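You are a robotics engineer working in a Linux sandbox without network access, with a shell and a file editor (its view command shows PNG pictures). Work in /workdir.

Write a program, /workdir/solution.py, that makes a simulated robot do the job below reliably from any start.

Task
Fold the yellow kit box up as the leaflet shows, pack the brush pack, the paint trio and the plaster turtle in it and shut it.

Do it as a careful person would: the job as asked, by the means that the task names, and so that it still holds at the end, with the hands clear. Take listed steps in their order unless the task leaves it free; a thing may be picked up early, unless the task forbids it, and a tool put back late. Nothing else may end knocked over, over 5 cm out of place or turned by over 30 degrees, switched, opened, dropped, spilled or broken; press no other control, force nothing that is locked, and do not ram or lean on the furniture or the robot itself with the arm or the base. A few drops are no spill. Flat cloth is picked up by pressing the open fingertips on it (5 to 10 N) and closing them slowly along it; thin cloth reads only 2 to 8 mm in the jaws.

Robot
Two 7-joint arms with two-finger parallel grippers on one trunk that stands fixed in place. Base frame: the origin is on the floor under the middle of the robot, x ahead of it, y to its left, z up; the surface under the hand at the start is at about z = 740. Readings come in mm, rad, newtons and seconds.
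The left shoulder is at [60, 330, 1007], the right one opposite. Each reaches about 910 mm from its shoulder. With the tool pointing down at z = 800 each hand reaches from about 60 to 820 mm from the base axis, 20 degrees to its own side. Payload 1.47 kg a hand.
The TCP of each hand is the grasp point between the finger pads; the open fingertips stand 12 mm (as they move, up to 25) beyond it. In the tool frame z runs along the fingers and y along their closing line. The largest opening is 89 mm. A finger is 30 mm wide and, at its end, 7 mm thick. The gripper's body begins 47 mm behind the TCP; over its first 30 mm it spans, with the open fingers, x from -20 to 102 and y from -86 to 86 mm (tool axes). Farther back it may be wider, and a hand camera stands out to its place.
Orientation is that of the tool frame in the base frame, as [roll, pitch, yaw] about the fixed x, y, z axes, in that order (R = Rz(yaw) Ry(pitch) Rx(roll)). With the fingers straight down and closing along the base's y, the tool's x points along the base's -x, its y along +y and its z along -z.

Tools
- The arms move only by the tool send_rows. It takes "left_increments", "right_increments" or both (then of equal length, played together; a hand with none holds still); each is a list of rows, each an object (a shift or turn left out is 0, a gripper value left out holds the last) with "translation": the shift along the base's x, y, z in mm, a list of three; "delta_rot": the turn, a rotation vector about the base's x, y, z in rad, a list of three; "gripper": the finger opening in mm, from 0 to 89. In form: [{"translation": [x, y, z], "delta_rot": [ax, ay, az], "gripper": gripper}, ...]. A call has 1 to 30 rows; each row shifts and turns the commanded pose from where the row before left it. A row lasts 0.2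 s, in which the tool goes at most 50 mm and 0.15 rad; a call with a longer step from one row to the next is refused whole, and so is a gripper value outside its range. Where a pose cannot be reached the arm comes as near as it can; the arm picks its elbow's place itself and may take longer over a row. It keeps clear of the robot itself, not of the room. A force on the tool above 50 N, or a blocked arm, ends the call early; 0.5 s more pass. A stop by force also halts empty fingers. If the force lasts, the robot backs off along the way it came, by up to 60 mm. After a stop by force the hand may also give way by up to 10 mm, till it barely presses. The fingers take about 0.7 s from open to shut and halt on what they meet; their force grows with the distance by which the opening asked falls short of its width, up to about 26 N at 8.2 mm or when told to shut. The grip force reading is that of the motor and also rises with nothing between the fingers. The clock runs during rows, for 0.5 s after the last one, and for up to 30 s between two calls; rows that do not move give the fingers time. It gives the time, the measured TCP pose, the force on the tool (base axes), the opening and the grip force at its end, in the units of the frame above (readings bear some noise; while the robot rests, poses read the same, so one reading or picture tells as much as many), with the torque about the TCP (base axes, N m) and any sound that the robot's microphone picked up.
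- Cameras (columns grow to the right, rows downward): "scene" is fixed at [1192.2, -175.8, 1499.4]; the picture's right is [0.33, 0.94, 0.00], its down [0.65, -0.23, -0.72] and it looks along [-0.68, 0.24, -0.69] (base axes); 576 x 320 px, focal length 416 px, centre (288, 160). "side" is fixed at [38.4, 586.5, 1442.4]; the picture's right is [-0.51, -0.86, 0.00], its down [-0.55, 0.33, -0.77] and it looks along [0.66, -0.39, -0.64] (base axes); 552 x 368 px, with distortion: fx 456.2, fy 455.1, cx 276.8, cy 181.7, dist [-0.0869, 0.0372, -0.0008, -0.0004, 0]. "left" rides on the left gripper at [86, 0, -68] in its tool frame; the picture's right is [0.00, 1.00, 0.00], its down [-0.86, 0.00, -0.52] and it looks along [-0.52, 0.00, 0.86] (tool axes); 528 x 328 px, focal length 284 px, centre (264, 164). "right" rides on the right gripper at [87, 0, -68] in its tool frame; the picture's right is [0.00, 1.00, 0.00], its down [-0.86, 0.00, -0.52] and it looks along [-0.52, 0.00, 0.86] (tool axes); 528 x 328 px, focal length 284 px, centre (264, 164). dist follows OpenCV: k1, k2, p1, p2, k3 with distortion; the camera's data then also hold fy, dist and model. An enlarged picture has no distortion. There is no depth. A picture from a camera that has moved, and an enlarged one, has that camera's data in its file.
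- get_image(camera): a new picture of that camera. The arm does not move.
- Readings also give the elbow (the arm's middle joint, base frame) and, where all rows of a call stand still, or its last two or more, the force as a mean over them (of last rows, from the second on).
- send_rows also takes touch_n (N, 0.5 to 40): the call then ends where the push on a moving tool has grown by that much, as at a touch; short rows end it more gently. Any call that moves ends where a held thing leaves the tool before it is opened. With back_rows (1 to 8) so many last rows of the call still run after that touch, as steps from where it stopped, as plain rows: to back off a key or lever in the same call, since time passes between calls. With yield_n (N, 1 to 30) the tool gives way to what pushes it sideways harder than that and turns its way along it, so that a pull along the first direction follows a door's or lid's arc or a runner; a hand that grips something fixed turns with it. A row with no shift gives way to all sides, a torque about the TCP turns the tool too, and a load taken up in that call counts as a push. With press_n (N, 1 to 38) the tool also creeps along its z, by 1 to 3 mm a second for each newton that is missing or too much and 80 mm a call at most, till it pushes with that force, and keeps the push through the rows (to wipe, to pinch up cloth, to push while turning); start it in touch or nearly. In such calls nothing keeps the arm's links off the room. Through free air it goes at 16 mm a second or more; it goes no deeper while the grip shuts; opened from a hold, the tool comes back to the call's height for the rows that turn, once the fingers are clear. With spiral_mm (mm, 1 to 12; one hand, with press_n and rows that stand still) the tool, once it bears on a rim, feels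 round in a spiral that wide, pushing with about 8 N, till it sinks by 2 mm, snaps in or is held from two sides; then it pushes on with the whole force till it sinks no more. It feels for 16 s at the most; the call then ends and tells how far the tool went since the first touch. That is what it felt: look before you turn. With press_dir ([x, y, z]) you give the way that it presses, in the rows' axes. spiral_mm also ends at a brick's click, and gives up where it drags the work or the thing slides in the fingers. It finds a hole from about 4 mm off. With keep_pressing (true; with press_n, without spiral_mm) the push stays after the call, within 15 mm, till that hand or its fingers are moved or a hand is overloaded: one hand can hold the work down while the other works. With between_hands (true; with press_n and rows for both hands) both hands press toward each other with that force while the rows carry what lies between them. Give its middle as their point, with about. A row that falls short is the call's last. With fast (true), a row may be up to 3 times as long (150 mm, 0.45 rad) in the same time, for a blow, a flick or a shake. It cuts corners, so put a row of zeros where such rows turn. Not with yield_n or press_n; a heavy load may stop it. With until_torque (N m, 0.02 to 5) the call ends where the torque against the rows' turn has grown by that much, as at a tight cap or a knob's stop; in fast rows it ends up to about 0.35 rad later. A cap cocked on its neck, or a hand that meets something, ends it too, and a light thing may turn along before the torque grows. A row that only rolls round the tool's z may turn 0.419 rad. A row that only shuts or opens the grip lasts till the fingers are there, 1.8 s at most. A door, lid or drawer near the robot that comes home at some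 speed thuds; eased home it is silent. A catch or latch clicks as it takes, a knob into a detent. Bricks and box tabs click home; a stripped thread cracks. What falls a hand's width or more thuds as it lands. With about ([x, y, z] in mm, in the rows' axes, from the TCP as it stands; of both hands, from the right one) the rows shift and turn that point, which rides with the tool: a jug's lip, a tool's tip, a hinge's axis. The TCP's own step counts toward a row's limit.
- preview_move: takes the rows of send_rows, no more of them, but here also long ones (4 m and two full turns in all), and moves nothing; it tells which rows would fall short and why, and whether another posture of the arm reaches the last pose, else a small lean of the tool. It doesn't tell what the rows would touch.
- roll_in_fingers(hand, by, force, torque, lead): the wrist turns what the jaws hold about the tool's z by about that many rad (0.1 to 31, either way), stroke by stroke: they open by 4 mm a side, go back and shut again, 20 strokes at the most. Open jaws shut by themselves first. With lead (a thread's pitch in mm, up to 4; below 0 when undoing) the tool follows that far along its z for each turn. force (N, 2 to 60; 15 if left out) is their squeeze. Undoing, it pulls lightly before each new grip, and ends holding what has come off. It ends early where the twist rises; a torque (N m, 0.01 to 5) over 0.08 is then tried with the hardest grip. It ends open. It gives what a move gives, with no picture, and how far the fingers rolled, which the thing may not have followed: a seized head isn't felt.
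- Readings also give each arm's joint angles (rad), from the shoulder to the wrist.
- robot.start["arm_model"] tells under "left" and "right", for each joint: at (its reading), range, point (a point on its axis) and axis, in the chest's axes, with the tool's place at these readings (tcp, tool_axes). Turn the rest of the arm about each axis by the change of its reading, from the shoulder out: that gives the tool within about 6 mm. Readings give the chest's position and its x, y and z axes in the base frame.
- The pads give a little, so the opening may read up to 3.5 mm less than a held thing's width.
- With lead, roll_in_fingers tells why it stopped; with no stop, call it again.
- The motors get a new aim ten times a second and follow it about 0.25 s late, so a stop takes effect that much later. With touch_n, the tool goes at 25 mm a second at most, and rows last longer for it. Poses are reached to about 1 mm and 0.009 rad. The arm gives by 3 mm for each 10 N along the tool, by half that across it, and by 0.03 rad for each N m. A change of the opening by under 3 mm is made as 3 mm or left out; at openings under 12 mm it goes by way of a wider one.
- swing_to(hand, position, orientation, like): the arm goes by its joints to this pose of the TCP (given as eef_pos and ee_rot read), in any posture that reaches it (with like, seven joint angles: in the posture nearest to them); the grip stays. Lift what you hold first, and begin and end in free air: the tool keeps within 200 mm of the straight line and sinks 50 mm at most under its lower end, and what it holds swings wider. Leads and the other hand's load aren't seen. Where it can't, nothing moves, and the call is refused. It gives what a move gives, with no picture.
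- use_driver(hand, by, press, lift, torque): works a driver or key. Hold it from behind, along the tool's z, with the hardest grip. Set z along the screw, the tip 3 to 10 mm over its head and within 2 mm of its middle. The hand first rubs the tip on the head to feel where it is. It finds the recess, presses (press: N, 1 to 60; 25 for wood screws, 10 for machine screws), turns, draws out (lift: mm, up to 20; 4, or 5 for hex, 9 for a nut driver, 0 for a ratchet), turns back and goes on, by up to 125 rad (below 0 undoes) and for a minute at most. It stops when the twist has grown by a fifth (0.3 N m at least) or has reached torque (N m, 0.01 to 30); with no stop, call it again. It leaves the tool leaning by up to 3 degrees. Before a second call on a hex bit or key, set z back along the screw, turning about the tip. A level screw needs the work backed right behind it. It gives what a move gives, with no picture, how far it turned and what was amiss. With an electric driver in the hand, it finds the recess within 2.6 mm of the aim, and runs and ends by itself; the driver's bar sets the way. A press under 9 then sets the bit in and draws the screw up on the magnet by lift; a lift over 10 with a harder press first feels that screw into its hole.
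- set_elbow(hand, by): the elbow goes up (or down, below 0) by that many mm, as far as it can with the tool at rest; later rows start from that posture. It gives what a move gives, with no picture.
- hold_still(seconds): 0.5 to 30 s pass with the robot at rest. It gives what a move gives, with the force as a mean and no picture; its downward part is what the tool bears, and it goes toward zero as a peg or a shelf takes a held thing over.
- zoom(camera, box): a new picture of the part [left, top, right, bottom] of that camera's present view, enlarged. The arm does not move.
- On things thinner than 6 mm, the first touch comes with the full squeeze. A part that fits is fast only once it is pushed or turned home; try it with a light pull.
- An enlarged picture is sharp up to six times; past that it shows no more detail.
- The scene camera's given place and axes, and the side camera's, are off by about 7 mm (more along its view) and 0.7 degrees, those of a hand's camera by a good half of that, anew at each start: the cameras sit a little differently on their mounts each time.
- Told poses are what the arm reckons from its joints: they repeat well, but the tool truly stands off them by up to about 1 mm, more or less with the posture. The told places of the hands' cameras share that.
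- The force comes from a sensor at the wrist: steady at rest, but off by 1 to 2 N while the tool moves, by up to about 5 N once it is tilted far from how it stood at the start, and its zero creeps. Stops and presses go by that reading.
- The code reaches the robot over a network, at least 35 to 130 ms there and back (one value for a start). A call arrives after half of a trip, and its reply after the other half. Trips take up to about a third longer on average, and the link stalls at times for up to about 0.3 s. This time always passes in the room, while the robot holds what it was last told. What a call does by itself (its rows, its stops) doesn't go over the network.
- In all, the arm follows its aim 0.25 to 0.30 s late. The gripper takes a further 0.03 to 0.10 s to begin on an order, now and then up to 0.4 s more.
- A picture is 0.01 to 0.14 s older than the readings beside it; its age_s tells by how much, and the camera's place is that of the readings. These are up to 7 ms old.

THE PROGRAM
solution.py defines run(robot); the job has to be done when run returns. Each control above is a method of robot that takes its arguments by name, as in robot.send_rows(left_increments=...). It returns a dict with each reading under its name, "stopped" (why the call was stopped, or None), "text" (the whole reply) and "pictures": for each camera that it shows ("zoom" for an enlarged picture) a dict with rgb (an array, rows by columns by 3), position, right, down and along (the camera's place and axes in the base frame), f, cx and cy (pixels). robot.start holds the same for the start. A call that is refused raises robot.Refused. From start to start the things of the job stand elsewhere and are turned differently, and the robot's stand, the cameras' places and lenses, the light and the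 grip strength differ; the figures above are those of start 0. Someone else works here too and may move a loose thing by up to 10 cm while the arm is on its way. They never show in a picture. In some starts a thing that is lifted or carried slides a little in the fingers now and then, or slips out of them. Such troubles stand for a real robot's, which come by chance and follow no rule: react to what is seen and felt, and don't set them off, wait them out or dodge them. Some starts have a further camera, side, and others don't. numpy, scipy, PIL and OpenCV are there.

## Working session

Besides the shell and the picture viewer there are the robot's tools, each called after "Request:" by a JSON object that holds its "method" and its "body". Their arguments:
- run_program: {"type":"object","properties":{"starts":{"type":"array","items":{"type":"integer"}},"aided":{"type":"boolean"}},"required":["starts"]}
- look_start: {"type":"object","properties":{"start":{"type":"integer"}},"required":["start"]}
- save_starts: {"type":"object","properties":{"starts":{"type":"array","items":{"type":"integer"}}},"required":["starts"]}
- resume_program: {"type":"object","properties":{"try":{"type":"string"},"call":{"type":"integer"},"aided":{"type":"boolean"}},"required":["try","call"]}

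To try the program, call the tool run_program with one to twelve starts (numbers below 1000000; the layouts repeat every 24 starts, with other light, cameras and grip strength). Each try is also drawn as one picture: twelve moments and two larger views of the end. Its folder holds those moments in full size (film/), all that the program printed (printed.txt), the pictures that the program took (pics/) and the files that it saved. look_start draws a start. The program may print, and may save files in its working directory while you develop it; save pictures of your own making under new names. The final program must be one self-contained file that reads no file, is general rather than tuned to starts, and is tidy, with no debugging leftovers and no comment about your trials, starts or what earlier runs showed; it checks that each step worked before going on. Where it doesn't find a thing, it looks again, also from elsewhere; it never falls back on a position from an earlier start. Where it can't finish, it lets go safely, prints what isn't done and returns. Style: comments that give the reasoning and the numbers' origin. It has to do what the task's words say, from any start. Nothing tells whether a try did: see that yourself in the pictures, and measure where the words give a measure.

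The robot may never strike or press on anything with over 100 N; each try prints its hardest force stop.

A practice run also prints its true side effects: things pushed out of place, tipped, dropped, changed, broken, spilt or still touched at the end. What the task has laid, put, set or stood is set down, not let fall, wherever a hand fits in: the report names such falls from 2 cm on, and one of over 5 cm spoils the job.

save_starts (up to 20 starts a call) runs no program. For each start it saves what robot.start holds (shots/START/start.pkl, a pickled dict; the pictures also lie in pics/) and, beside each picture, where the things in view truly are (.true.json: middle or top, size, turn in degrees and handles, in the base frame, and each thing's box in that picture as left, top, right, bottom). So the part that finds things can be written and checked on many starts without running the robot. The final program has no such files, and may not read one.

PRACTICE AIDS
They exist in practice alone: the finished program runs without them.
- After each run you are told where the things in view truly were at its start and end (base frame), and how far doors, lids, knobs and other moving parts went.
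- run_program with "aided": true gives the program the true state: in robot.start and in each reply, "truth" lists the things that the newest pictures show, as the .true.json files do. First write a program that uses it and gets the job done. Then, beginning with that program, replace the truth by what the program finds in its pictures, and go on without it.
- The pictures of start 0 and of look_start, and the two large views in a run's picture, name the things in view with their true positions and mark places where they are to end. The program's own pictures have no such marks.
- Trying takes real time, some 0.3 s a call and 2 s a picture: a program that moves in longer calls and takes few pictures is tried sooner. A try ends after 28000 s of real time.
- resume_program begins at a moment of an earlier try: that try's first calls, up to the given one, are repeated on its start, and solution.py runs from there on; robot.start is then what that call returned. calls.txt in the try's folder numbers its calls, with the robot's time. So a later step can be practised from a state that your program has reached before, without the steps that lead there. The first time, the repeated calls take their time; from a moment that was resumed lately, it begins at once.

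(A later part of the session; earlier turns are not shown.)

```bash
cd /workdir && ls && wc -l p_*.py dev.py && cat b.sh && cat runs/063_start76/notes.txt
```

```text
__pycache__
b.sh
dev.py
dev_c8.py
e1.py
e10.py
e11.py
e12.py
e13.py
e14.py
e15.py
e16.py
e17.py
e18.py
e19.py
e2.py
e20.py
e21.py
e22.py
e23.py
e24.py
e25.py
e26.py
e3.py
e4.py
e5.py
e6.py
e7.py
e8.py
e9.py
film.py
lay.py
lib.py
lk.py
log.json
lr.py
lsim.py
lsim_old.py
mk.sh
ortho.py
p_fold.py
p_fold_c10.py
p_fold_c8.py
p_fold_old.py
p_look.py
p_move.py
p_pack.py
p_pack_c8.py
p_run.py
p_see.py
pics
pp.sh
runs
sheet.py
shots
solution.py
start0
t1.py
t2.py
t3.py
t4.py
t5.py
tl.py
v
vt.py
vt1.py
vt2.py
vt3.py
vt4.py
vv.py
x.sh
   426 p_fold.py
   431 p_fold_c10.py
   374 p_fold_c8.py
   186 p_fold_old.py
   160 p_look.py
   173 p_move.py
   197 p_pack.py
    34 p_pack_c8.py
    69 p_run.py
   261 p_see.py
    67 dev.py
  2378 total
#!/bin/bash
# b.sh FIRST LAST [run dir to resume from]
cd /workdir; cat p_move.py p_see.py p_look.py p_fold.py p_pack.py p_run.py dev.py > solution.py
python3 - "$@" <<'P'
import sys,pickle,glob
f,l=int(sys.argv[1]),int(sys.argv[2]); st,c=None,0
if f:
    d=glob.glob(f'runs/{sys.argv[3]}*')[0]; c,st=pickle.load(open(d+'/states.pkl','rb'))[f]; print('resume',d,'call',c)
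open('solution.py','a').write(f'FIRST,LAST,STATE,CALL0={f},{l},{st!r},{c}\n')
P
python3 -m py_compile solution.py
== 0 finding the blank and the things (call 0)
22 t38 calibrated [0.  0.  0.  0.  0.  0.  0.5 0.1 0.2 0. ] |  box=510,-16,0,141,0
22 t38 spot brush pack 0.90[ 446.7 -342.1]71 0.67[ 447.1 -342.1]71 true [445.0, -342.0, 748.0] 70.0 0 |  box=510,-16,0,141,0
22 t38 spot paint trio 0.49[ 588.2 -386.9]288 0.56[ 589.2 -387.1]289 true [587.0, -387.0, 749.0] 108.0 0 |  box=510,-16,0,141,0
22 t38 spot plaster turtle 0.92[540.2 268.2]121 0.94[541.2 267.9]122 0.92[540.3 268. ]120 true [535.0, 275.0, 749.0] 120.0 0 |  box=510,-16,0,141,0
22 t38 bearings {1: array([-2.8, -1. , -0.5, -0.1,  0.2,  0.1]), -1: array([ 0.4, -0.6,  1.3, -0.1,  0.2,  0.1])} 304.0 750.0 |  box=510,-16,0,141,0
== 1 making room (call 22)
24 t42 spot brush pack 0.93[ 446.7 -342.4]70 true [445.0, -342.0, 748.0] 70.0 0 |  box=510,-16,0,141,0
26 t44 spot brush pack 0.91[ 446.7 -342.4]70 true [445.0, -342.0, 748.0] 70.0 0 |  box=510,-16,0,141,0
28 t48 gripped 21.8 23.1 [-0.3 -0.3 -0.4] |  box=510,-16,0,141,0
29 t49 carried 21.8 [-0.3 -0.1 -0.6] 33.7 |  box=510,-16,0,141,0
30 t53 carried 21.8 [-0.3 -0.1 -0.3] 33.3 |  box=510,-16,0,141,0
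31 t55 carried 21.8 [-0.2 -0.2  0. ] 5.6 |  box=510,-16,0,141,0
35 t59 spot brush pack 0.87[ 469.8 -307.7]0 true [470.0, -308.0, 748.0] -180.0 0 |  box=510,-16,0,141,0
37 t63 spot plaster turtle 0.89[539.8 266.4]120 true [535.0, 275.0, 749.0] 120.0 0 |  box=510,-16,0,141,0
39 t65 spot plaster turtle 0.83[540.1 266.1]120 true [535.0, 275.0, 749.0] 120.0 0 |  box=510,-16,0,141,0
41 t69 gripped 47.7 23.5 [ 0.6 -0.2  0.3] |  box=510,-16,0,141,0
42 t70 carried 47.7 [ 0.  -0.1 -0.1] 30.8 |  box=510,-16,0,141,0
43 t72 carried 47.7 [ 0.6 -0.3 -0.2] 30.1 |  box=510,-16,0,141,0
44 t74 carried 47.7 [ 0.  -0.2  0. ] 2.3 |  box=510,-16,0,141,0
48 t79 spot plaster turtle 0.86[557.5 327.4]180 true [548.0, 329.0, 749.0] -179.0 0 |  box=510,-16,0,141,0
== 2 squaring the blank (call 49)
52 t85 seen [510.9 -16.7 141.2] ERR[ 0.9 -0.7  0.2] moved[-0.1  0.3 -0. ]  n=328 stray=0.001 |  box=510,-16,0,141,0
54 t88 press [-2.7  1.   9. ] [-2.2 -0.7  7. ] 0.0 |  box=510,-16,0,141,0
56 t93 stroke [461.3  26.3] 141.2 |  box=469,22,0,142,0
59 t94 seen [470.3  21.2 141.5] ERR[ 1.3 -0.8 -0.5] moved[ 9.1 -5.1  0.3]  n=324 stray=0.001 |  box=469,22,0,142,0
61 t99 press [-2.9  2.  10.4] [-2.  -1.6  5.2] -106.5 |  box=470,22,0,142,0
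64 t110 stroke [519.2  29.1] 35.0 |  box=590,3,0,118,0
67 t112 seen [629.4 -32.3 -11.7] ERR[  39.4  -35.3 -129.7] moved[110.2 -61.3 -46.7]  n=52 stray=0.159 |  box=590,3,0,118,0
69 t118 press [-1.8  1.7  5.8] [-2.5 -0.9  7.7] 16.7 |  box=590,3,0,118,0
71 t124 stroke [573.8  13.7] 5.0 |  box=541,36,0,129,0
74 t126 seen [630.2  -0.4   6.3] ERR[  89.2  -36.4 -122.7] moved[ 56.3 -14.1   1.3]  n=31 stray=0.061 |  box=541,36,0,129,0
76 t131 press [-1.4  0.6  5.6] [-2.  -0.8  5.6] -7.6 |  box=542,36,0,129,0
78 t134 stroke [574.    9.1] -1.3 |  box=499,49,0,126,0
81 t136 seen [603.9  -2.2 -11.5] ERR[ 104.9  -51.2 -137.5] moved[ 29.9 -11.3 -10.2]  n=23 stray=0.057 |  box=499,49,0,126,0
83 t142 press [-1.7  1.7  6.3] [-2.5 -0.9  6.1] 16.5 |  box=500,49,0,126,0
85 t146 stroke [573.8   3.7] 5.0 |  box=489,44,0,131,0
88 t147 seen [593.8  -4.3  -8.5] ERR[ 104.8  -48.3 -139.5] moved[ 20.   -7.9 -13.5]  n=31 stray=0.077 |  box=489,44,0,131,0
90 t152 press [-1.9  1.4  6.6] [-2.6 -1.2  5.7] 13.5 |  box=489,44,0,131,0
92 t156 stroke [573.8   1.8] 5.0 |  box=479,38,0,137,0
95 t158 seen [552.9  19.9  22.2] ERR[  73.9  -18.1 -114.8] moved[-20.9  18.1  17.2]  n=28 stray=0.082 |  box=479,38,0,137,0
97 t163 press [-3.1  1.6  9.2] [-2.2 -0.7  4.8] -27.2 |  box=480,38,0,137,0
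99 t169 stroke [593.8  -9.5] -5.0 |  box=526,37,0,119,0
102 t170 seen [621.5 -28.2 -16.8] ERR[  95.5  -65.2 -135.8] moved[ 27.7 -18.7 -11.8]  n=33 stray=0.047 |  box=526,37,0,119,0
104 t175 press [-1.   1.1  4.8] [-1.8 -0.6  5.5] 21.8 |  box=527,37,0,119,0
106 t180 stroke [573.8  13.7] 5.0 |  box=488,53,0,131,0
109 t182 seen [592.1   1.6  -9.9] ERR[ 104.1  -51.4 -140.9] moved[ 18.3 -12.1 -14.9]  n=32 stray=0.081 |  box=488,53,0,131,0
111 t186 press [-1.7  0.9  6.2] [-1.3 -0.4  4.7] 14.9 |  box=489,53,0,131,0
113 t190 stroke [573.8   3.7] 5.0 |  box=478,42,0,138,0
116 t192 seen [549.6  28.7  24.9] ERR[  71.6  -13.3 -113.1] moved[-24.2  25.1  19.9]  n=46 stray=0.082 |  box=478,42,0,138,0
118 t196 press [-2.4  0.8  7.5] [-2.  -1.7  5.1] -29.9 |  box=478,42,0,138,0
120 t201 stroke [593.8 -13.7] -5.0 |  box=529,31,0,117,0
123 t203 seen [629.2 -32.9 -20. ] ERR[ 100.2  -63.9 -137. ] moved[ 35.4 -19.2 -15. ]  n=29 stray=0.038 |  box=529,31,0,117,0
125 t208 press [0.2 0.2 4.3] [-1.2 -0.9  4.5] 25.0 |  box=530,31,0,117,0
127 t214 stroke [573.8  12.2] 5.0 |  box=485,47,0,131,0
130 t216 seen [585.5  -8.1  -9.6] ERR[ 100.5  -55.1 -140.6] moved[ 11.7 -20.3 -14.6]  n=39 stray=0.086 |  box=485,47,0,131,0
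132 t220 press [-1.8  1.4  6.6] [-2.5 -1.9  6.1] 14.6 |  box=486,47,0,131,0
134 t224 stroke [573.8  13.3] 5.0 |  box=475,49,0,140,0
ERR 2 squaring the blank ['align:657'] Trouble('the blank does not come square')
```

```bash
cd /workdir && cat p_move.py p_run.py dev.py
```

```text
import re

import numpy as np
import cv2
from scipy.optimize import least_squares
from scipy.spatial.transform import Rotation as Rot

LEFT, RIGHT = 1, -1
NAME = {LEFT: 'left', RIGHT: 'right'}
TABLE = 740.0
CARD = 1.8


class Trouble(Exception):
    """A step could not be done."""


def cos(a):
    return np.cos(np.radians(a))


def sin(a):
    return np.sin(np.radians(a))


def wrap(a):
    return (a + 180) % 360 - 180


def turn2(v, a):
    v = np.asarray(v, float)
    return v @ np.array([[cos(a), sin(a)], [-sin(a), cos(a)]])


def fingertip(g):
    """How far the fingertips stand beyond the TCP: they ride on 55 mm links."""
    return np.sqrt(55 ** 2 - (g / 2 - 9) ** 2) - 29.8


def attitude(az, lean):
    return Rot.from_rotvec(np.radians([-lean[1], lean[0], 0])) * Rot.from_euler('xz', [180, az], degrees=True)


def tcp_of(w):
    """A way point is [x, y, z, az, lean x, lean y, opening, pad]."""
    R = attitude(w[3], w[4:6])
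    return w[:3] - R.apply([0, w[7] * w[6] / 2, fingertip(w[6])]), R


class Frame:
    def __init__(self, x=0., y=0., yaw=0.):
        self.xy, self.yaw = np.array([x, y], float), float(yaw)

    def out(self, p):
        return self.xy + turn2(p, self.yaw)

    def into(self, p):
        return turn2(np.asarray(p, float) - self.xy, -self.yaw)

    def way(self, side, X, Y, Z, az=0, lean=(0, 0), g=0, pad=0):
        return np.array([*self.out([X, side * Y]), TABLE + Z, side * az + self.yaw,
                         *turn2([lean[0], side * lean[1]], self.yaw), g, side * pad])


ROOM = Frame()


class Arms:
    def __init__(self, robot):
        self.robot, self.now = robot, robot.start
        self.at, self.aim, self.heard = {}, {}, ''
        for side in NAME:
            self.at[side] = np.array([0, 0, 0, side * 45, 0, 0, self.read(side, 'grip_width'), 0.])
            self.resync(side)

    def read(self, side, what):
        return np.asarray(self.now[f'{NAME[side]}_{what}'], float)

    def pose(self, side):
        return self.read(side, 'eef_pos'), Rot.from_euler('xyz', self.read(side, 'ee_rot'))

    def measured(self, side):
        p, R = self.pose(side)
        w = self.at[side].copy()
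        up = -R.apply([0, 0, 1])
        w[4:6] = up[:2] * np.degrees(np.arccos(np.clip(up[2], -1, 1))) / max(np.hypot(*up[:2]), 1e-9)
        x = (Rot.from_rotvec(np.radians([w[5], -w[4], 0])) * R).apply([1, 0, 0])
        w[3] += wrap(np.degrees(np.arctan2(x[1], x[0])) - w[3])
        w[:3] = p + R.apply([0, w[7] * w[6] / 2, fingertip(w[6])])
        return w

    def resync(self, side):
        self.at[side], self.aim[side] = self.measured(side), self.pose(side)
        self.at[side][6] += 1e-6

    def go(self, paths, step=45, turn=8, carrying=False, **options):
        tracks = {s: [] for s in paths}
        for i in range(max(len(p) for p in paths.values())):
            legs = {s: (tracks[s][-1] if tracks[s] else self.at[s], p[min(i, len(p) - 1)]) for s, p in paths.items()}
            n = 1
            while True:
                cut = {s: np.linspace(a, b, n + 1) for s, (a, b) in legs.items()}
                if all(self.short(c, step, turn) for c in cut.values()):
                    break
                n += 1
            for s in paths:
                tracks[s] += list(cut[s][1:])
        done, count = 0, len(next(iter(tracks.values())))
        while done < count:
            rows = {NAME[s] + '_increments': [self.row(s, w) for w in track[done:done + 30]] for s, track in tracks.items()}
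            try:
                self.now = self.robot.send_rows(**rows, **options)
            except self.robot.Refused as refusal:
                for s in paths:
                    self.resync(s)
                raise Trouble(f'a move was refused ({refusal})') from refusal
            self.heard += self.now.get('heard', '')
            self.short_of = [f'{k}: {v}' for k, v in self.now.items() if 'reach' in k]
            stop = self.now['stopped'] or ''
            if stop or self.short_of:
                for s in NAME if stop else paths:
                    self.resync(s)
                if carrying or 'held thing' not in stop:
                    return False
                # Card that slides off the fingers counts as a lost load: go on with the row that was broken off.
                done += max(int(re.search(r'row (\d+)', stop).group(1)) - 1, 1)
                return done >= count or self.go({s: track[done:] for s, track in tracks.items()}, step + 1, turn + .2, **options)
            done += 30
        return True

    def row(self, side, w):
        p, R = tcp_of(w)
        row = {'translation': (p - self.aim[side][0]).tolist(), 'delta_rot': (R * self.aim[side][1].inv()).as_rotvec().tolist()}
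        if w[6] != self.at[side][6]:
            row['gripper'] = round(float(w[6]), 2)
        self.at[side], self.aim[side] = w, (p, R)
        return row

    @staticmethod
    def short(ways, step, turn):
        poses = [tcp_of(w) for w in ways]
        return np.abs(ways[1, 3:6] - ways[0, 3:6]).max() < 30 and all(
            np.linalg.norm(q[0] - p[0]) <= step and np.degrees((q[1] * p[1].inv()).magnitude()) <= turn
            for p, q in zip(poses, poses[1:]))

    def swing(self, side, way):
        p, R = tcp_of(way)
        self.now = self.robot.swing_to(hand=NAME[side], position=p.tolist(), orientation=R.as_euler('xyz').tolist(),
                                       like=[0, -0.2, 0, 1.9, 0, 1.3, 0])
        self.at[side], self.aim[side] = np.r_[way[:6], self.at[side][6:]], (p, R)
        self.at[side][:3] = p + R.apply([0, 0, fingertip(self.at[side][6])])

    def move(self, side, *ways, **options):
        self.both({side: ways}, **options)

    def both(self, paths, **options):
        if not self.go(paths, **options):
            raise Trouble(f'a move was cut short ({self.now["stopped"] or self.short_of})')

    def raised(self, side, dz=0, z=None, g=None):
        w = self.at[side].copy()
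        w[2] = w[2] + dz if z is None else TABLE + z
        if g is not None:
            w[6] = g
        return w

    def grip(self, side, g):
        """Work the fingers with the TCP at rest."""
        self.now = self.robot.send_rows(**{NAME[side] + '_increments': [{'gripper': float(g)}]})
        w, (p, R) = self.at[side].copy(), self.aim[side]
        w[6] = g
        w[:3] = p + R.apply([0, w[7] * g / 2, fingertip(g)])
        self.at[side] = w


class Job(Packer):
    def raise_walls(self):
        self.crease_long_walls()
        self.long_walls()

    def fold_ears(self):
        self.ears(RIGHT)
        self.leave_inside(LEFT)
        self.arms.move(RIGHT, self.box.way(RIGHT, 20, 140, 140, 90, (4, 14)))
        self.ears(LEFT)
        self.seat(LEFT)

    def first_side(self):
        self.side_wall(LEFT)
        self.leave_inside(RIGHT)

    def second_side(self):
        self.look(LEFT)
        self.hold_inside(LEFT)
        self.side_wall(RIGHT)
        self.leave_inside(LEFT)

    def tuck(self):
        a = self.arms
        a.move(RIGHT, self.rest(RIGHT))
        self.look(LEFT)
        back = self.pinch_wing(LEFT)
        self.bend_tuck(RIGHT, -15, 36)
        self.wait(3)
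        self.leave_tuck(RIGHT)
        a.move(LEFT, *back, self.box.way(LEFT, -20, 220, 160, 30, (0, 50)))
        self.bent['tuck'] = 76
        self.look(RIGHT, 'tuck')
        self.expect('tuck', 55)

    def wings(self):
        a = self.arms
        for s in NAME:
            a.move(-s, self.box.way(-s, 40, 170, 200, 40, (10, 15), 30))
            self.release = self.hold_wall(-s)
            self.look(s)
            self.wing(s)
            self.bent['wing', s] = 90
            self.look(s, ('wing', s))
            self.expect(('wing', s), 70)
            if s == LEFT:
                a.move(-s, *self.release)

    def close(self):
        self.shut(RIGHT, self.release)
        self.bent['lid'] = 90
        self.look(RIGHT, 'lid')
        self.expect('lid', 80)
        self.arms.both({s: [self.rest(s)] for s in NAME})

    def steps(self):
        return [('finding the blank and the things', self.take_bearings),
                ('making room', self.clear_table),
                ('squaring the blank', self.align),
                ('raising the front and back walls', self.raise_walls),
                ('folding the ears in', self.fold_ears),
                ('locking the first side wall', self.first_side),
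                ('locking the second side wall', self.second_side),
                *[(f'packing the {name}', lambda name=name: self.pack(name)) for name in (BRUSH, PAINT, TURTLE)],
                ('bending the tuck', self.tuck),
                ('bending the wings', self.wings),
                ('shutting the lid', self.close)]


import pickle as _pk, base64 as _b64, zlib as _zl, traceback as _tb
np.set_printoptions(precision=1, suppress=True, linewidth=250)
SH={'front wall':'front','back wall':'back','lid':'lid','tuck flap':'tuck'}
for _n,_s in (('right',1),('left',-1)):
    for _k,_v in {'front ear':'front ear','back ear':'back ear','outer wall':'outer','wall top':'top','inner wall':'inner','lid wing':'wing'}.items(): SH[f'{_n} {_k}']=(_v,_s)
def sh(k): return k if isinstance(k,str) else 'LR'[k[1]<0]+''.join(w[0] for w in k[0].split())
FIRST,LAST,STATE,CALL0=0,99,None,0
class Count:
    def __init__(s,r): s.r,s.n,s.truth=r,CALL0,None; s.start=r.start; s.Refused=r.Refused
    def __getattr__(s,k):
        f=getattr(s.r,k)
        def g(**kw):
            s.n+=1; x=f(**kw); s.truth=x.get('truth') or s.truth
            if x.get('stopped') and 'asked' not in x['stopped']: print('   STOP',s.n,x['stopped'][:110],file=LOG)
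            if x.get('heard'): print('   HEARD',s.n,x['heard'],file=LOG)
            return x
        return g
class Dev(Job):
    def truth(s):
        t=s.robot.truth or []
        if isinstance(t,dict): t=t['things']
        return {x['name'].replace('yellow kit box ',''):x for x in t}
    def ang(s):
        t=s.truth(); b=t.get('yellow kit box')
        return ' '.join(f"{sh(SH[k])}={t[k]['now']:.0f}" for k in SH if k in t and abs(t[k]['now'])>=1.5 and SH[k] not in s.locked)+(f" box={b['centre'][0]:.0f},{b['centre'][1]:.0f},{b['centre'][2]-741:.0f},{wrap(b['yaw']-90):.0f},{b['tilt']}" if b else '')
    def note(s,*a):
        t=s.truth()
        if a[0]=='seen':
            _,views,first,doubt,coarse,err,n,stray=a; b=t.get('yellow kit box'); x=np.r_[s.box.xy,s.box.yaw]
            SEEN.append(dict(n=s.robot.n,sides=[v.side for v in views],fix=s.fix,first=first,creases=list(s.bent),doubt=doubt,locked=dict(s.locked),truth=t,box=x,bent=dict(s.bent)))
            e=''
            if b: d=x-[*b['centre'][:2],b['yaw']-90]; d[2]=wrap(d[2]); e=f'ERR{d}'
            a=('seen',x,e,f'moved{x-first[:3]}',' '.join(f'{sh(k)}={v:.0f}' for k,v in s.bent.items()),f'n={n} stray={stray:.3f}')
        if a[0] in('spot','packed') and a[1] in t: a=(*a,'true',t[a[1]]['centre'],t[a[1]]['yaw'],t[a[1]]['tilt'])
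        if a[0]=='calibrated': a=(a[0],np.array(a[1])*100)
        if a[0]=='spot': a=(*a[:2],' '.join(f'{q:.2f}{p}{y}' for q,p,y in a[2]),*a[3:])
        a=[round(float(x),1) if isinstance(x,float) else x for x in a]
        print(f"{s.robot.n} t{s.arms.now['t']:.0f}",*a,'|',s.ang(),file=LOG,flush=True)
        if hasattr(type(s.robot.r),'snap') and a[0] in getattr(s.robot.r,'snaps',()): s.robot.r.snap(str(a[0]))
    def state(s):
        d={k:v for k,v in s.__dict__.items() if k not in('robot','arms','box','things')}
        d['box']=(*s.box.xy,s.box.yaw); d['things']={k:(*f.xy,f.yaw) for k,f in s.things.items()}; d['at']=s.arms.at; d['aim']={k:(p,R.as_quat()) for k,(p,R) in s.arms.aim.items()}
        d['now']={k:v for k,v in s.arms.now.items() if k not in('pictures','truth','text','arm_model')}
        return _b64.b64encode(_zl.compress(_pk.dumps(d))).decode()
    def restore(s,z):
        d=_pk.loads(_zl.decompress(_b64.b64decode(z))); s.arms.at=d.pop('at'); s.arms.aim={k:(p,Rot.from_quat(q)) for k,(p,q) in d.pop('aim').items()}; s.arms.now=d.pop('now')
        s.__dict__.update(d); s.box=Frame(*d['box']); s.things={k:Frame(*v) for k,v in d['things'].items()}
def run(robot):
    global LOG,SEEN
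    LOG,SEEN=open('notes.txt','w'),[]; loc=hasattr(type(robot),'snap')
    if STATE and 'left_eef_pos' not in robot.start: robot.start.update(_pk.loads(_zl.decompress(_b64.b64decode(STATE)))['now'])
    j=Dev(Count(robot)); states={}
    if STATE: j.restore(STATE)
    try:
        for k,(what,step) in enumerate(j.steps()):
            if FIRST<=k<=LAST:
                if k:
                    states[k]=(j.robot.n,j.state())
                    if loc: robot.save(f'/tmp/ls_{k}.pkl')
                print(f'== {k} {what} (call {j.robot.n})',file=LOG); step()
        states[min(LAST+1,13)]=(j.robot.n,j.state()); print('DONE t',j.arms.now['t'])
        if loc: robot.save(f'/tmp/ls_{min(LAST+1,13)}.pkl')
    except Exception as e:
        m=('ERR',k,what,[f'{f.name}:{f.lineno}' for f in _tb.extract_tb(e.__traceback__)][1:],repr(e)[:300]); print(*m); print(*m,file=LOG)
    LOG.close(); _pk.dump(states,open('states.pkl','wb')); _pk.dump(SEEN,open('seen.pkl','wb'))
```

```bash
cd /workdir && cat p_fold.py
```

```text
UP = np.eye(8)[2]
TILT = 18
SPOTS = [((0, 125), (0, -125)), ((78, 110), (-162, -103)), ((78, -110), (-162, 103)), ((82, 0), (-232, 0))]


class Folder(Watcher):
    """Sets the box up."""

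    def hold(self, s, X=0, Y=130, lean=48, via=60, force=26):
        """Pin the blank to the table with the shut fingers, till `unhold`."""
        a, b = self.arms, self.box
        way = b.way(s, X, Y, CARD + 6.5 * sin(lean), 0, (0, lean))
        a.move(s, b.way(s, X, Y + 30, via, 0, (0, lean)), way + 9 * UP)
        self.press(s, way, force)

    def hold_inside(self, s):
        a = self.arms
        way = self.box.way(s, 8, 50, CARD + 15 * sin(14), 90, (4, 14))
        a.move(s, self.box.way(s, 20, 110, 110, 90, (4, 14)), self.box.way(s, 12, 55, 75, 90, (4, 14)), way + 9 * UP)
        self.press(s, way, 26)

    def leave_inside(self, s):
        self.unhold(s)
        self.arms.move(s, self.box.way(s, 12, 55, 80, 90, (4, 14)), self.box.way(s, 30, 170, 120, 60, (0, 25)))

    def press(self, s, way, force):
        a = self.arms
        # The arm gives way outward as it presses; aiming back toward the shoulder keeps the push upright.
        out = way[:2] - SHOULDER[s]
        push = np.r_[-.36 * out / np.linalg.norm(out), -1]
        a.move(s, way, way + np.r_[force / 4 * push, np.zeros(5)], step=9)
        a.now = self.robot.send_rows(**{NAME[s] + '_increments': [{}] * 4}, press_n=force, keep_pressing=True,
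                                     press_dir=(push / np.linalg.norm(push)).tolist())
        self.note('hold', a.read(s, 'wrist_force'), a.measured(s)[:3] - way[:3])

    def unhold(self, s):
        a = self.arms
        a.now = self.robot.send_rows(**{NAME[s] + '_increments': [{'translation': [0, 0, 12]}] * 2})
        a.resync(s)

    def align(self):
        """Bring the blank square before the robot, its lid toward it and the tuck 20 mm in from the table's edge."""
        goal, meant = Frame(max(self.edge + 280, 535), 0, 0), None
        for _ in range(12):
            self.look_down()
            off = goal.into(self.box.xy)
            if -8 < off[0] < 10 and abs(off[1]) < 25 and abs(self.box.yaw) < 5:
                return
            now = np.r_[self.box.out(MIDDLE), self.box.yaw]
            if abs(now[2]) < 25:
                move = np.r_[goal.out(MIDDLE), 0] - now
            else:
                move = np.r_[self.pivot(), 0] - now
                move[2] *= np.linalg.norm(move[:2]) < 40
            if meant is not None:
                # The arms give and the fingertips creep: allow for what the last stroke fell short by.
                short = np.r_[meant[:2] - now[:2], wrap(meant[2] - now[2])]
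                move += np.clip(short, [-10, -10, -5], [10, 10, 5]) * (short * move > 0)
            self.stroke(now[:2] + move[:2], move[2])
            meant = np.r_[self.box.out(MIDDLE), self.box.yaw]
        raise Trouble('the blank does not come square')

    def pivot(self):
        """Where the blank, 226 mm in radius, has room to turn."""
        return np.array([min(self.edge + 190, self.foot - 250), 0])

    def stroke(self, goal, want):
        """Slide the blank's middle to `goal` and turn it by as much of `want` as one stroke of two fingertips can."""
        a, b, choices = self.arms, self.box, []
        start = b.out(MIDDLE)
        for pair in SPOTS + [p[::-1] for p in SPOTS]:
            across = b.out(pair[0]) - b.out(pair[1])
            axis = wrap(np.degrees(np.arctan2(across[1], across[0])) - 90)
            turn = np.clip(axis + want, -55, 55) - axis
            lines = [np.array([start + t * (goal - start) + turn2(spot - MIDDLE, b.yaw + t * turn) for t in np.linspace(0, 1, 9)])
                     for spot in pair]
            overhang = max(self.edge + 15 - np.min(lines, axis=(0, 1))[0], 0)
            if abs(axis) <= 55:
                choices.append((abs(want - turn) + .05 * max(abs(axis), abs(axis + turn)) + 10 * overhang, turn, lines))
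        _, turn, lines = min(choices, key=lambda c: c[0])
        ways = {}
        for s, line in zip((LEFT, RIGHT), lines):
            back = np.clip((np.linalg.norm(line - SHOULDER[s], axis=1).max() - 600) / 7, 0, 25)
            touch = CARD + 13 * sin(back) + 6.5 * sin(15)
            ways[s] = [np.array([*p, TABLE + touch - 4.5, 0, -back, s * 15, 0, 0]) for p in line]
        a.both({s: [w[0] + 110 * UP, w[0] + 14 * UP] for s, w in ways.items()})
        a.both({s: w[:1] for s, w in ways.items()}, step=9)
        self.note('press', a.read(LEFT, 'wrist_force'), a.read(RIGHT, 'wrist_force'), turn)
        a.both({s: w[1:] for s, w in ways.items()}, step=11)
        a.both({s: [w[-1] + 12 * UP, w[-1] + 110 * UP] for s, w in ways.items()})
        self.box = Frame(*(goal - turn2(MIDDLE, b.yaw + turn)), b.yaw + turn)
        self.note('stroke', self.box.xy, self.box.yaw)

    def pry(self, s, way, L, preload):
        """Lift the free edge of a flat flap of length L by friction, till its crease keeps it off the table.

        way(r, z, lean, tilt) places the middle of a pad's lower edge, r from the crease and z over the table.
        """
        a = self.arms

        def corner(r, z):
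            return way(r, z + 14.7 * sin(TILT), 4, TILT)
        origin = corner(0, 0)[:3]
        outward = corner(1, 0)[:3] - origin
        away = origin[:2] - SHOULDER[s]
        rise = preload / 3 * outward[:2] @ away / np.linalg.norm(away)
        a.move(s, corner(L + 6, 90), corner(L + 6, 10))
        a.resync(s)
        a.move(s, corner(L + 6, -1.5), step=8)
        low = a.measured(s)[2] - origin[2]
        self.note('down', low, a.read(s, 'wrist_force'))
        a.move(s, corner(L + 1, low - 2.5), corner(L + 1 - preload, low - 2.5 - rise), step=4)
        off = np.clip((a.measured(s)[:3] - origin) @ outward - L, -2.5, 2.5)
        self.note('at edge', off, a.read(s, 'wrist_force'))
        arc = [(t, L - preload + t / 26) for t in (0, 0, 2, 4, 6, 9, 12, 15, 19, 24, 30, 38, 48, 58)]
        a.move(s, *[corner(off + r * cos(t), r * sin(t) + low - rise - 2 * (t == 0)) for t, r in arc])
        self.note('lifting', a.read(s, 'wrist_force'))
        a.move(s, corner(L * cos(50) + 8, L * sin(58) + 4), corner(L + 10, 34))

    def stand(self, s, way, L, depth):
        """Push a pried flap up to 78 degrees, with the pad behind it `depth` mm below its edge."""
        arc = [way(L + 8, 4, 4)]
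        for t in (12, 20, 30, 40, 50, 60, 70, 78):
            h = 7 + (depth - 7) * np.clip((t - 30) / 48, 0, 1)
            lean = min(4 + t / 4, 12)
            arc.append(way((L - 1.5) * cos(t) - h * sin(lean) + sin(t), 1 + L * sin(t) - h * cos(lean), lean))
        self.arms.move(s, *arc)
        self.note('stood', self.arms.read(s, 'wrist_force'))

    def wait(self, seconds):
        self.arms.now = self.robot.hold_still(seconds=seconds)
        self.arms.heard += self.arms.now.get('heard', '')

    def overbend(self, s, way):
        """Hold a long wall at 154 degrees, whatever the arm gives; way(t) puts the fingertip on the wall at t degrees."""
        a, t = self.arms, 154
        along = way(155)[:3] - way(154)[:3]
        for _ in range(3):
            a.move(s, way(t), step=6)
            missing = (way(153)[:3] - a.measured(s)[:3]) @ along / (along @ along)
            self.note('over', missing, a.read(s, 'wrist_force'))
            if missing < 1.5:
                break
            t += min(missing, 3)
        self.wait(5)
        self.note('overbent', a.read(s, 'wrist_force'))

    def take_flap(self, s, crease, way, L, preload, depth, pinch, X):
        """Raise a flap and pinch it as a handle; pinch(g) places the fingers on it."""
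        a = self.arms
        for more in (0, .8, -.7, 1.5, .4, -.3):
            self.look(s, crease, X=X)
            if self.bent[crease] < 18:
                self.pry(s, way, L, preload + more)
            else:
                a.move(s, way(L + 12, 90, 4), way(L + 12, 15, 4))
            self.stand(s, way, L, depth)
            a.move(s, *[pinch(g) for g in (38, 22, 6, 0, 0, 0)])
            self.note('pinched', a.read(s, 'wrist_force'), a.read(s, 'grip_width'))
            if a.read(s, 'grip_width') > CARD / 2:
                return
            a.move(s, pinch(30), pinch(50), pinch(50) + 70 * UP)
        raise Trouble('a flap does not come up from the table')

    def work_x(self):
        """Where the box is folded: in easy reach, and with room for the hand's camera before whatever stands behind."""
        return max(min(510, self.foot - 230), self.edge + 55)

    def crease_long_walls(self):
        a, s = self.arms, RIGHT

        def tuck(r, z, lean, tilt=0):
            return self.box.way(s, -209.6 - r, 0, z, 90, (-lean, tilt), 60, -1)

        def carry(t, hinge=-52, g=0):
            # All between the hinge and the tuck stands t degrees over the table; the fingertips are 25 mm from the tuck's crease.
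            flap, R = 78 + t / 7, 209.6 + hinge
            X = hinge - R * cos(t) - 25 * cos(flap) - 1
            return self.box.way(s, X, 0, 1 + R * sin(t) + 25 * sin(flap), 90, (flap - 90, 0), g, -1)

        def aside(X):
            return self.box.way(LEFT, X, 170, 55, 0, (0, 45))
        a.move(s, self.box.way(s, -110, 200, 200, 45, g=89))
        self.hold(LEFT, -135, 30, 40, 100, 28)
        self.take_flap(s, 'tuck', tuck, 50.3, 5.8, 25, lambda g: carry(0, g=g), -110)
        self.unhold(LEFT)
        a.move(LEFT, aside(-110))
        self.box = Frame(self.work_x(), 0, 0)
        a.both({s: [carry(8)], LEFT: [aside(82)]}, step=25)
        self.hold(LEFT, 82, 45, via=30)
        self.note('pulled', a.read(s, 'wrist_force'))
        a.move(s, *[carry(t, 52) for t in range(8, 57, 6)])
        self.wait(3)
        self.note('front taut', a.read(s, 'wrist_force'))
        a.move(s, *[carry(t, 52) for t in range(50, 25, -6)])
        self.unhold(LEFT)
        a.move(LEFT, a.raised(LEFT, z=55), aside(82))
        self.note('front free', a.read(s, 'wrist_force'))
        a.both({s: [carry(16, 52), carry(8)], LEFT: [aside(82), aside(0)]}, step=25)
        self.hold(LEFT, 0, 137, via=30)
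        a.move(s, *[carry(t) for t in range(16, 121, 8)])
        self.wait(4)
        self.note('taut', a.read(s, 'wrist_force'))
        a.move(s, *[carry(t) for t in range(110, 69, -8)], carry(68, g=40) * [1, 1, 1, 1, 1, 1, 1, 0], carry(68, g=40) + 40 * UP)
        self.note('let go', a.read(s, 'wrist_force'))
        a.move(s, a.raised(s, z=225))
        self.bent.update(front=22, back=58, lid=0, tuck=5)
        self.look(s, 'back', 'front')
        self.expect('back', 40)
        self.expect('front', 14)

    def expect(self, crease, least):
        if self.bent[crease] < least:
            raise Trouble(f'the crease {crease} stands at {self.bent[crease]:.0f} degrees only')

    def behind(self, s, end, t, r=44):
        # The narrow side of the shut fingers is on the wall's outside, r from its crease, beside the thumb notch.
        return self.box.way(s, end * (67 + r * cos(t)), 30, r * sin(t) - cos(t) - 1.6, 0, (end * np.clip(50 - t / 2, 10, 10 + 12 * (end < 0)), 0))

    def seat(self, s):
        a, b = self.arms, self.box
        a.move(s, b.way(s, 95, 120, 90), self.behind(s, 1, 60, 80), self.behind(s, 1, 60), self.behind(s, 1, 80))
        a.move(s, self.behind(s, 1, 96), step=8)
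        self.note('seat front', a.read(s, 'wrist_force'))
        a.move(s, self.behind(s, 1, 70), self.behind(s, 1, 70, 90), b.way(s, 40, 200, 140), b.way(s, -140, 200, 140), self.behind(s, -1, 60, 150), self.behind(s, -1, 75, 142))
        a.move(s, self.behind(s, -1, 97, 142), step=15)
        self.note('seat back', a.read(s, 'wrist_force'))
        a.move(s, self.behind(s, -1, 65, 142), b.way(s, -130, 200, 140), b.way(s, 0, 220, 120))
        self.note('seated')

    def long_walls(self):
        a, s = self.arms, RIGHT

        def push(end, t, r=44):
            return self.behind(s, end, t, r)
        b = self.box
        a.move(s, push(-1, 90, 240), push(-1, 55, 275), push(-1, 35, 230), push(-1, 38, 170), push(-1, 45, 142))
        self.note('behind', a.read(s, 'wrist_force'))
        a.move(s, *[push(-1, t, 142) for t in range(54, 135, 8)], push(-1, 134, 100), push(-1, 138, 60), push(-1, 140))
        self.overbend(s, lambda t: push(-1, t))
        a.move(s, push(-1, 138, 60), push(-1, 130, 100), *[push(-1, t, 142) for t in range(122, 69, -13)], push(-1, 75, 250))
        self.note('back done', a.read(s, 'wrist_force'))
        a.move(s, b.way(s, 30, 30, 235), b.way(s, 70, 30, 130), push(1, 30, 75), push(1, 5, 62))
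        a.move(s, *[push(1, t, r) for t, r in ((8, 52), (20, 48), (35, 45))], *[push(1, t) for t in range(50, 141, 15)], step=15)
        self.overbend(s, lambda t: push(1, t))
        a.move(s, *[push(1, t) for t in range(140, 79, -15)], push(1, 80) + 70 * UP)
        self.note('front done')
        self.bent.update(front=88, back=88)
        self.look(s, 'front', 'back')
        self.expect('front', 70)
        self.expect('back', 70)
        self.unhold(LEFT)
        a.move(LEFT, b.way(LEFT, 0, 170, 110, 30, (0, 30)))

    def ears(self, s):
        self.hold_inside(-s)
        self.look(s)
        a, b = self.arms, self.box
        a.move(s, b.way(s, 0, 200, 130, 40, (0, 30)))
        for end in (-1, 1):
            def way(X, Y, back, Z=13):
                return b.way(s, end * X, Y, Z, 0, (end * back, 53))
            a.move(s, way(45, 175, 0, 50), way(100, 165, 14, 20), way(98, 128, 14))
            arc = [way(68, 131, 14), way(47, 127, 14), way(30, 113, 8), way(11, 95, 0), way(11, 80, 0), way(15, 66, 0), way(26, 57, min(0, 8 * end))]
            a.move(s, *arc, step=15)
            self.note('ear', end, a.read(s, 'wrist_force'))
            self.wait(3)
            a.move(s, *arc[-2:2:-1], way(11, 135, 0, 35))
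            self.note('   let go')
        self.note('ears')
        a.move(s, b.way(s, 10, 180, 110, 30, (0, 30)))
        ears = ('front ear', s), ('back ear', s)
        self.bent.update(dict.fromkeys(ears, 90))
        self.look(s, *ears)
        for ear in ears:
            self.expect(ear, 60)

    def side_wall(self, s):
        a = self.arms

        def way(Y, Z, lean, g, tilt=5):
            return self.box.way(s, 8, Y, Z, 0, (tilt, lean), g, -1)

        def flap(r, z, lean, tilt=5):
            return way(151.7 + r, z, lean, 50, tilt)

        def carry(t, g=0):
            # The outer wall stands t degrees over the table, the inner one d.
            d = 76 + 14 * t / 90
            mid = t + (d - t) / 5
            return way(91.8 + 56 * cos(t) + 4.9 * cos(mid), 1 + 56 * sin(t) + 4.9 * sin(mid), 90 - d, g)
        self.take_flap(s, ('inner', s), flap, 53.6, 4.8, 42, lambda g: carry(10, g), 0)
        b = self.box
        a.move(s, *[carry(t) for t in range(20, 91, 10)])
        self.note('outer up', a.read(s, 'wrist_force'))
        a.move(s, *[carry(90, g) for g in (15, 30, 45, 60, 75)])
        self.note('open', a.read(s, 'wrist_force'))
        for Y, Z, lean in ((86, 69, 5), (80, 66, 10), (74, 62, 15), (68, 57, 20), (63, 50, 20), (59, 42, 20), (57, 34, 20)):
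            a.move(s, way(Y, Z, lean, 75))
            self.note('over', Y, a.read(s, 'wrist_force'))
        self.wait(2)
        a.move(s, way(58, 60, 22, 85), way(75, 85, 26, 85), way(105, 85, 30, 85), way(135, 62, 35, 85), way(148, 40, 35, 85), way(135, 22, 35, 85))
        self.note('behind', a.read(s, 'wrist_force'))
        a.move(s, *[way(90.8 + 46 * cos(t) + sin(t), 1 + 46 * sin(t) - cos(t), 35 + t / 9, 85) for t in (40, 60, 75, 90)], step=15)
        self.note('upright', a.read(s, 'wrist_force'))
        a.move(s, way(91.8, 48, 47, 68), way(91.8, 48, 47, 50), step=15)
        self.note('narrow', a.read(s, 'wrist_force'))
        a.move(s, way(91.8, 46, 22, 42), way(91.8, 39, 5, 34), way(91.8, 29, 0, 26), step=8)
        self.note('rolled', a.read(s, 'wrist_force'))

        def palm(Z, g):
            return b.way(s, -26, 91.8, Z, 0, (37, 0), g, -1)
        a.move(s, palm(31, 26), palm(33, 20), palm(35, 14), palm(35, 14), step=12)
        self.note('tilted', a.read(s, 'wrist_force'))
        a.heard, Z, force = '', 18, 8
        for g in (14, 0, 0, 12) + (0, 0, 12) * 6:
            w = palm(Z, g)
            w[:2] -= (22 - Z) * .2 * (w[:2] - SHOULDER[s]) / np.linalg.norm(w[:2] - SHOULDER[s])
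            whole = a.go({s: [w] * 7}, step=6)
            self.note('palm', Z, g, a.read(s, 'wrist_force'), a.read(s, 'grip_width'), a.heard)
            if a.heard.count('click') >= 2:
                break
            if g == 0:
                force = 30 if a.read(s, 'grip_width') < 8.5 else 8
            Z = np.clip(Z - (force - a.read(s, 'wrist_force')[2]) / 1.8, -14, 24) if whole else Z + 6
        w[6] = 12
        a.move(s, w + 4 * UP, w + 4 * UP, w + 8 * UP)
        a.move(s, palm(28, 12), step=10)
        a.move(s, *[b.way(s, -26, 88.3, 28, 0, (37, 0), 26)] * 2, b.way(s, 5, 88.3, 85, 0, (20, 0), 26))
        self.note('locked', a.heard)
        if 'click' not in a.heard:
            raise Trouble('a side wall does not lock')
        for crease in ('outer', 'top', 'inner', 'front ear', 'back ear'):
            self.bent.pop((crease, s), None)
            self.locked[crease, s] = 90
        a.move(s, b.way(s, 20, 130, 140, 40, (10, 10), 50))
        self.look(s)

    def pinch_wing(self, s):
        """Hold the upright lid from the side, across the wing's crease."""
        def way(out, g):
            return self.box.way(s, -53, 72 + out * sin(60), 110 + out * cos(60), 90, (0, 60), g)
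        self.arms.move(s, way(110, 40), way(75, 40), way(0, 40), *[way(0, g) for g in (20, 0, 0, 0)])
        self.note('wing held', self.arms.read(s, 'wrist_force'), self.arms.read(s, 'grip_width'))
        return [way(0, 20), way(0, 40), way(0, 40), way(90, 40)]

    def on_tuck(self, s, t, r, g=60):
        # The front fingertip is on the tuck, r from its crease, and the tuck is bent by t degrees.
        X = -53 + r * sin(t) - cos(t) - 6.5 * np.clip(2 * cos(t), 0, 1) + 1.5 * (t > 170)
        return self.box.way(s, X, 8, 158.4 + r * cos(t) + 4 * sin(t) + (t > 170), 90, (0, 15), g, 1)

    def bend_tuck(self, s, start, r):
        a = self.arms
        first = self.on_tuck(s, start, r)
        a.move(s, np.r_[first[:2], TABLE + 235, first[3:]], first)
        a.move(s, *[self.on_tuck(s, t, r, min(60, 195 - t * 1.2)) for t in np.linspace(start, 135, (135 - start) // 10)], step=15)
        self.note('tuck bent', a.read(s, 'wrist_force'))

    def leave_tuck(self, s):
        a = self.arms
        a.move(s, *[self.on_tuck(s, t, 36) for t in (120, 105, 90, 70, 45)], self.on_tuck(s, 45, 36) + 40 * UP)
        self.note('tuck free', a.read(s, 'wrist_force'))

    def hold_wall(self, s):
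        def way(Z, g):
            return self.box.way(s, 15, 88.3, Z, 0, (34, 0), g)
        a = self.arms
        a.move(s, self.box.way(s, 45, 150, 110, 0, (30, 15), 30), self.box.way(s, 38, 88.3, 78, 0, (34, 0), 30), way(39, 30), *[way(39, g) for g in (15, 0, 0, 0)])
        self.box = Frame(max(min(485, self.work_x()), self.edge + 45), self.box.xy[1], 0)
        a.move(s, way(39, 0), way(35, 0), step=15)
        self.note('wall held', a.read(s, 'wrist_force'), a.read(s, 'grip_width'))
        return [way(38, 0), way(38, 20), way(38, 30), way(38, 30), self.box.way(s, 36, 88.3, 66, 0, (34, 0), 30),
                self.box.way(s, 56, 90, 74, 0, (34, 12), 30), self.box.way(s, 60, 180, 100, 0, (30, 20), 30)]

    def wing(self, s):
        a, b = self.arms, self.box

        def way(X, Y, back, Z=100):
            return b.way(s, -1 - X, Y - 6, Z, 0, (-back, 53))
        a.move(s, way(20, 210, 0, 130), way(100, 175, 14), way(98, 128, 14))
        arc = [way(68, 131, 14), way(47, 127, 14), way(30, 113, 8), way(11, 95, 0), way(11, 80, 0), way(15, 66, 0), way(28, 58, -8)]
        a.move(s, *arc, step=15)
        self.note('wing', a.read(s, 'wrist_force'))
        self.wait(3)
        a.move(s, *arc[-2:2:-1], way(5, 150, 0, 120))
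        self.note('   let go')

    def shut(self, s, release):
        a, b = self.arms, self.box

        def vee(t, bend):
            # The lid is t degrees from upright, the tuck bent by `bend`; a fingertip is on each, 28 mm from their crease.
            v = 180 - bend
            lean, deep = t - v / 2, 28 * cos(v / 2) - 4
            return b.way(s, -52 + 101.4 * sin(t) - deep * sin(lean), 22, 57.5 + 101.4 * cos(t) - deep * cos(lean),
                         90 + lean / 7.5, (lean, 15), 56 * sin(v / 2) + 2)

        def top(t, lean, g):
            return b.way(s, -52 + 73 * sin(t) - cos(t), 22, 62 + 73 * cos(t), 90 + lean / 7.5, (lean, 15), g, -1)
        first = vee(0, 60)
        first[3:6] = vee(0, 120)[3:6]
        first = b.way(s, -60, 22, 185, 86, (-30, 15), 60)
        a.move(s, b.way(s, -70, 150, 215, 60, (-10, 25), 60), b.way(s, -75, 22, 215, 86, (-30, 15), 60))

        def front(t, g):
            return b.way(s, -52 + 28 * sin(t) - cos(t), 22, 159.4 + 28 * cos(t) + 3, 86, (-30, 15), g, 1)
        a.move(s, front(40, 60), front(60, 56), front(80, 48), front(95, 41), front(110, 36), step=10)
        self.note('tuck bent', a.read(s, 'wrist_force'))
        a.at[s] = a.at[s] * [1, 1, 1, 1, 1, 1, 1, 0]
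        for t in range(0, 34, 11):
            a.move(s, vee(t, 122), step=10)
            self.note('vee', t, a.read(s, 'wrist_force'))
        a.move(-s, *release)
        for t in (40, 46, 52, 59, 65, 71):
            a.move(s, vee(t, 122), step=8)
            self.note('vee', t, a.read(s, 'wrist_force'))
        a.move(s, top(72, 38, 32), top(73, 22, 48), top(75, 5, 60), step=10)
        self.note('opened', a.read(s, 'wrist_force'))
        for t in (80, 85, 89, 92, 95, 98):
            a.move(s, top(t, -5, 60), step=6)
            self.note('top', t, a.read(s, 'wrist_force'))
        self.wait(4)
        a.move(s, a.raised(s, 15), a.raised(s, 100))
        self.note('shut', a.heard)
```

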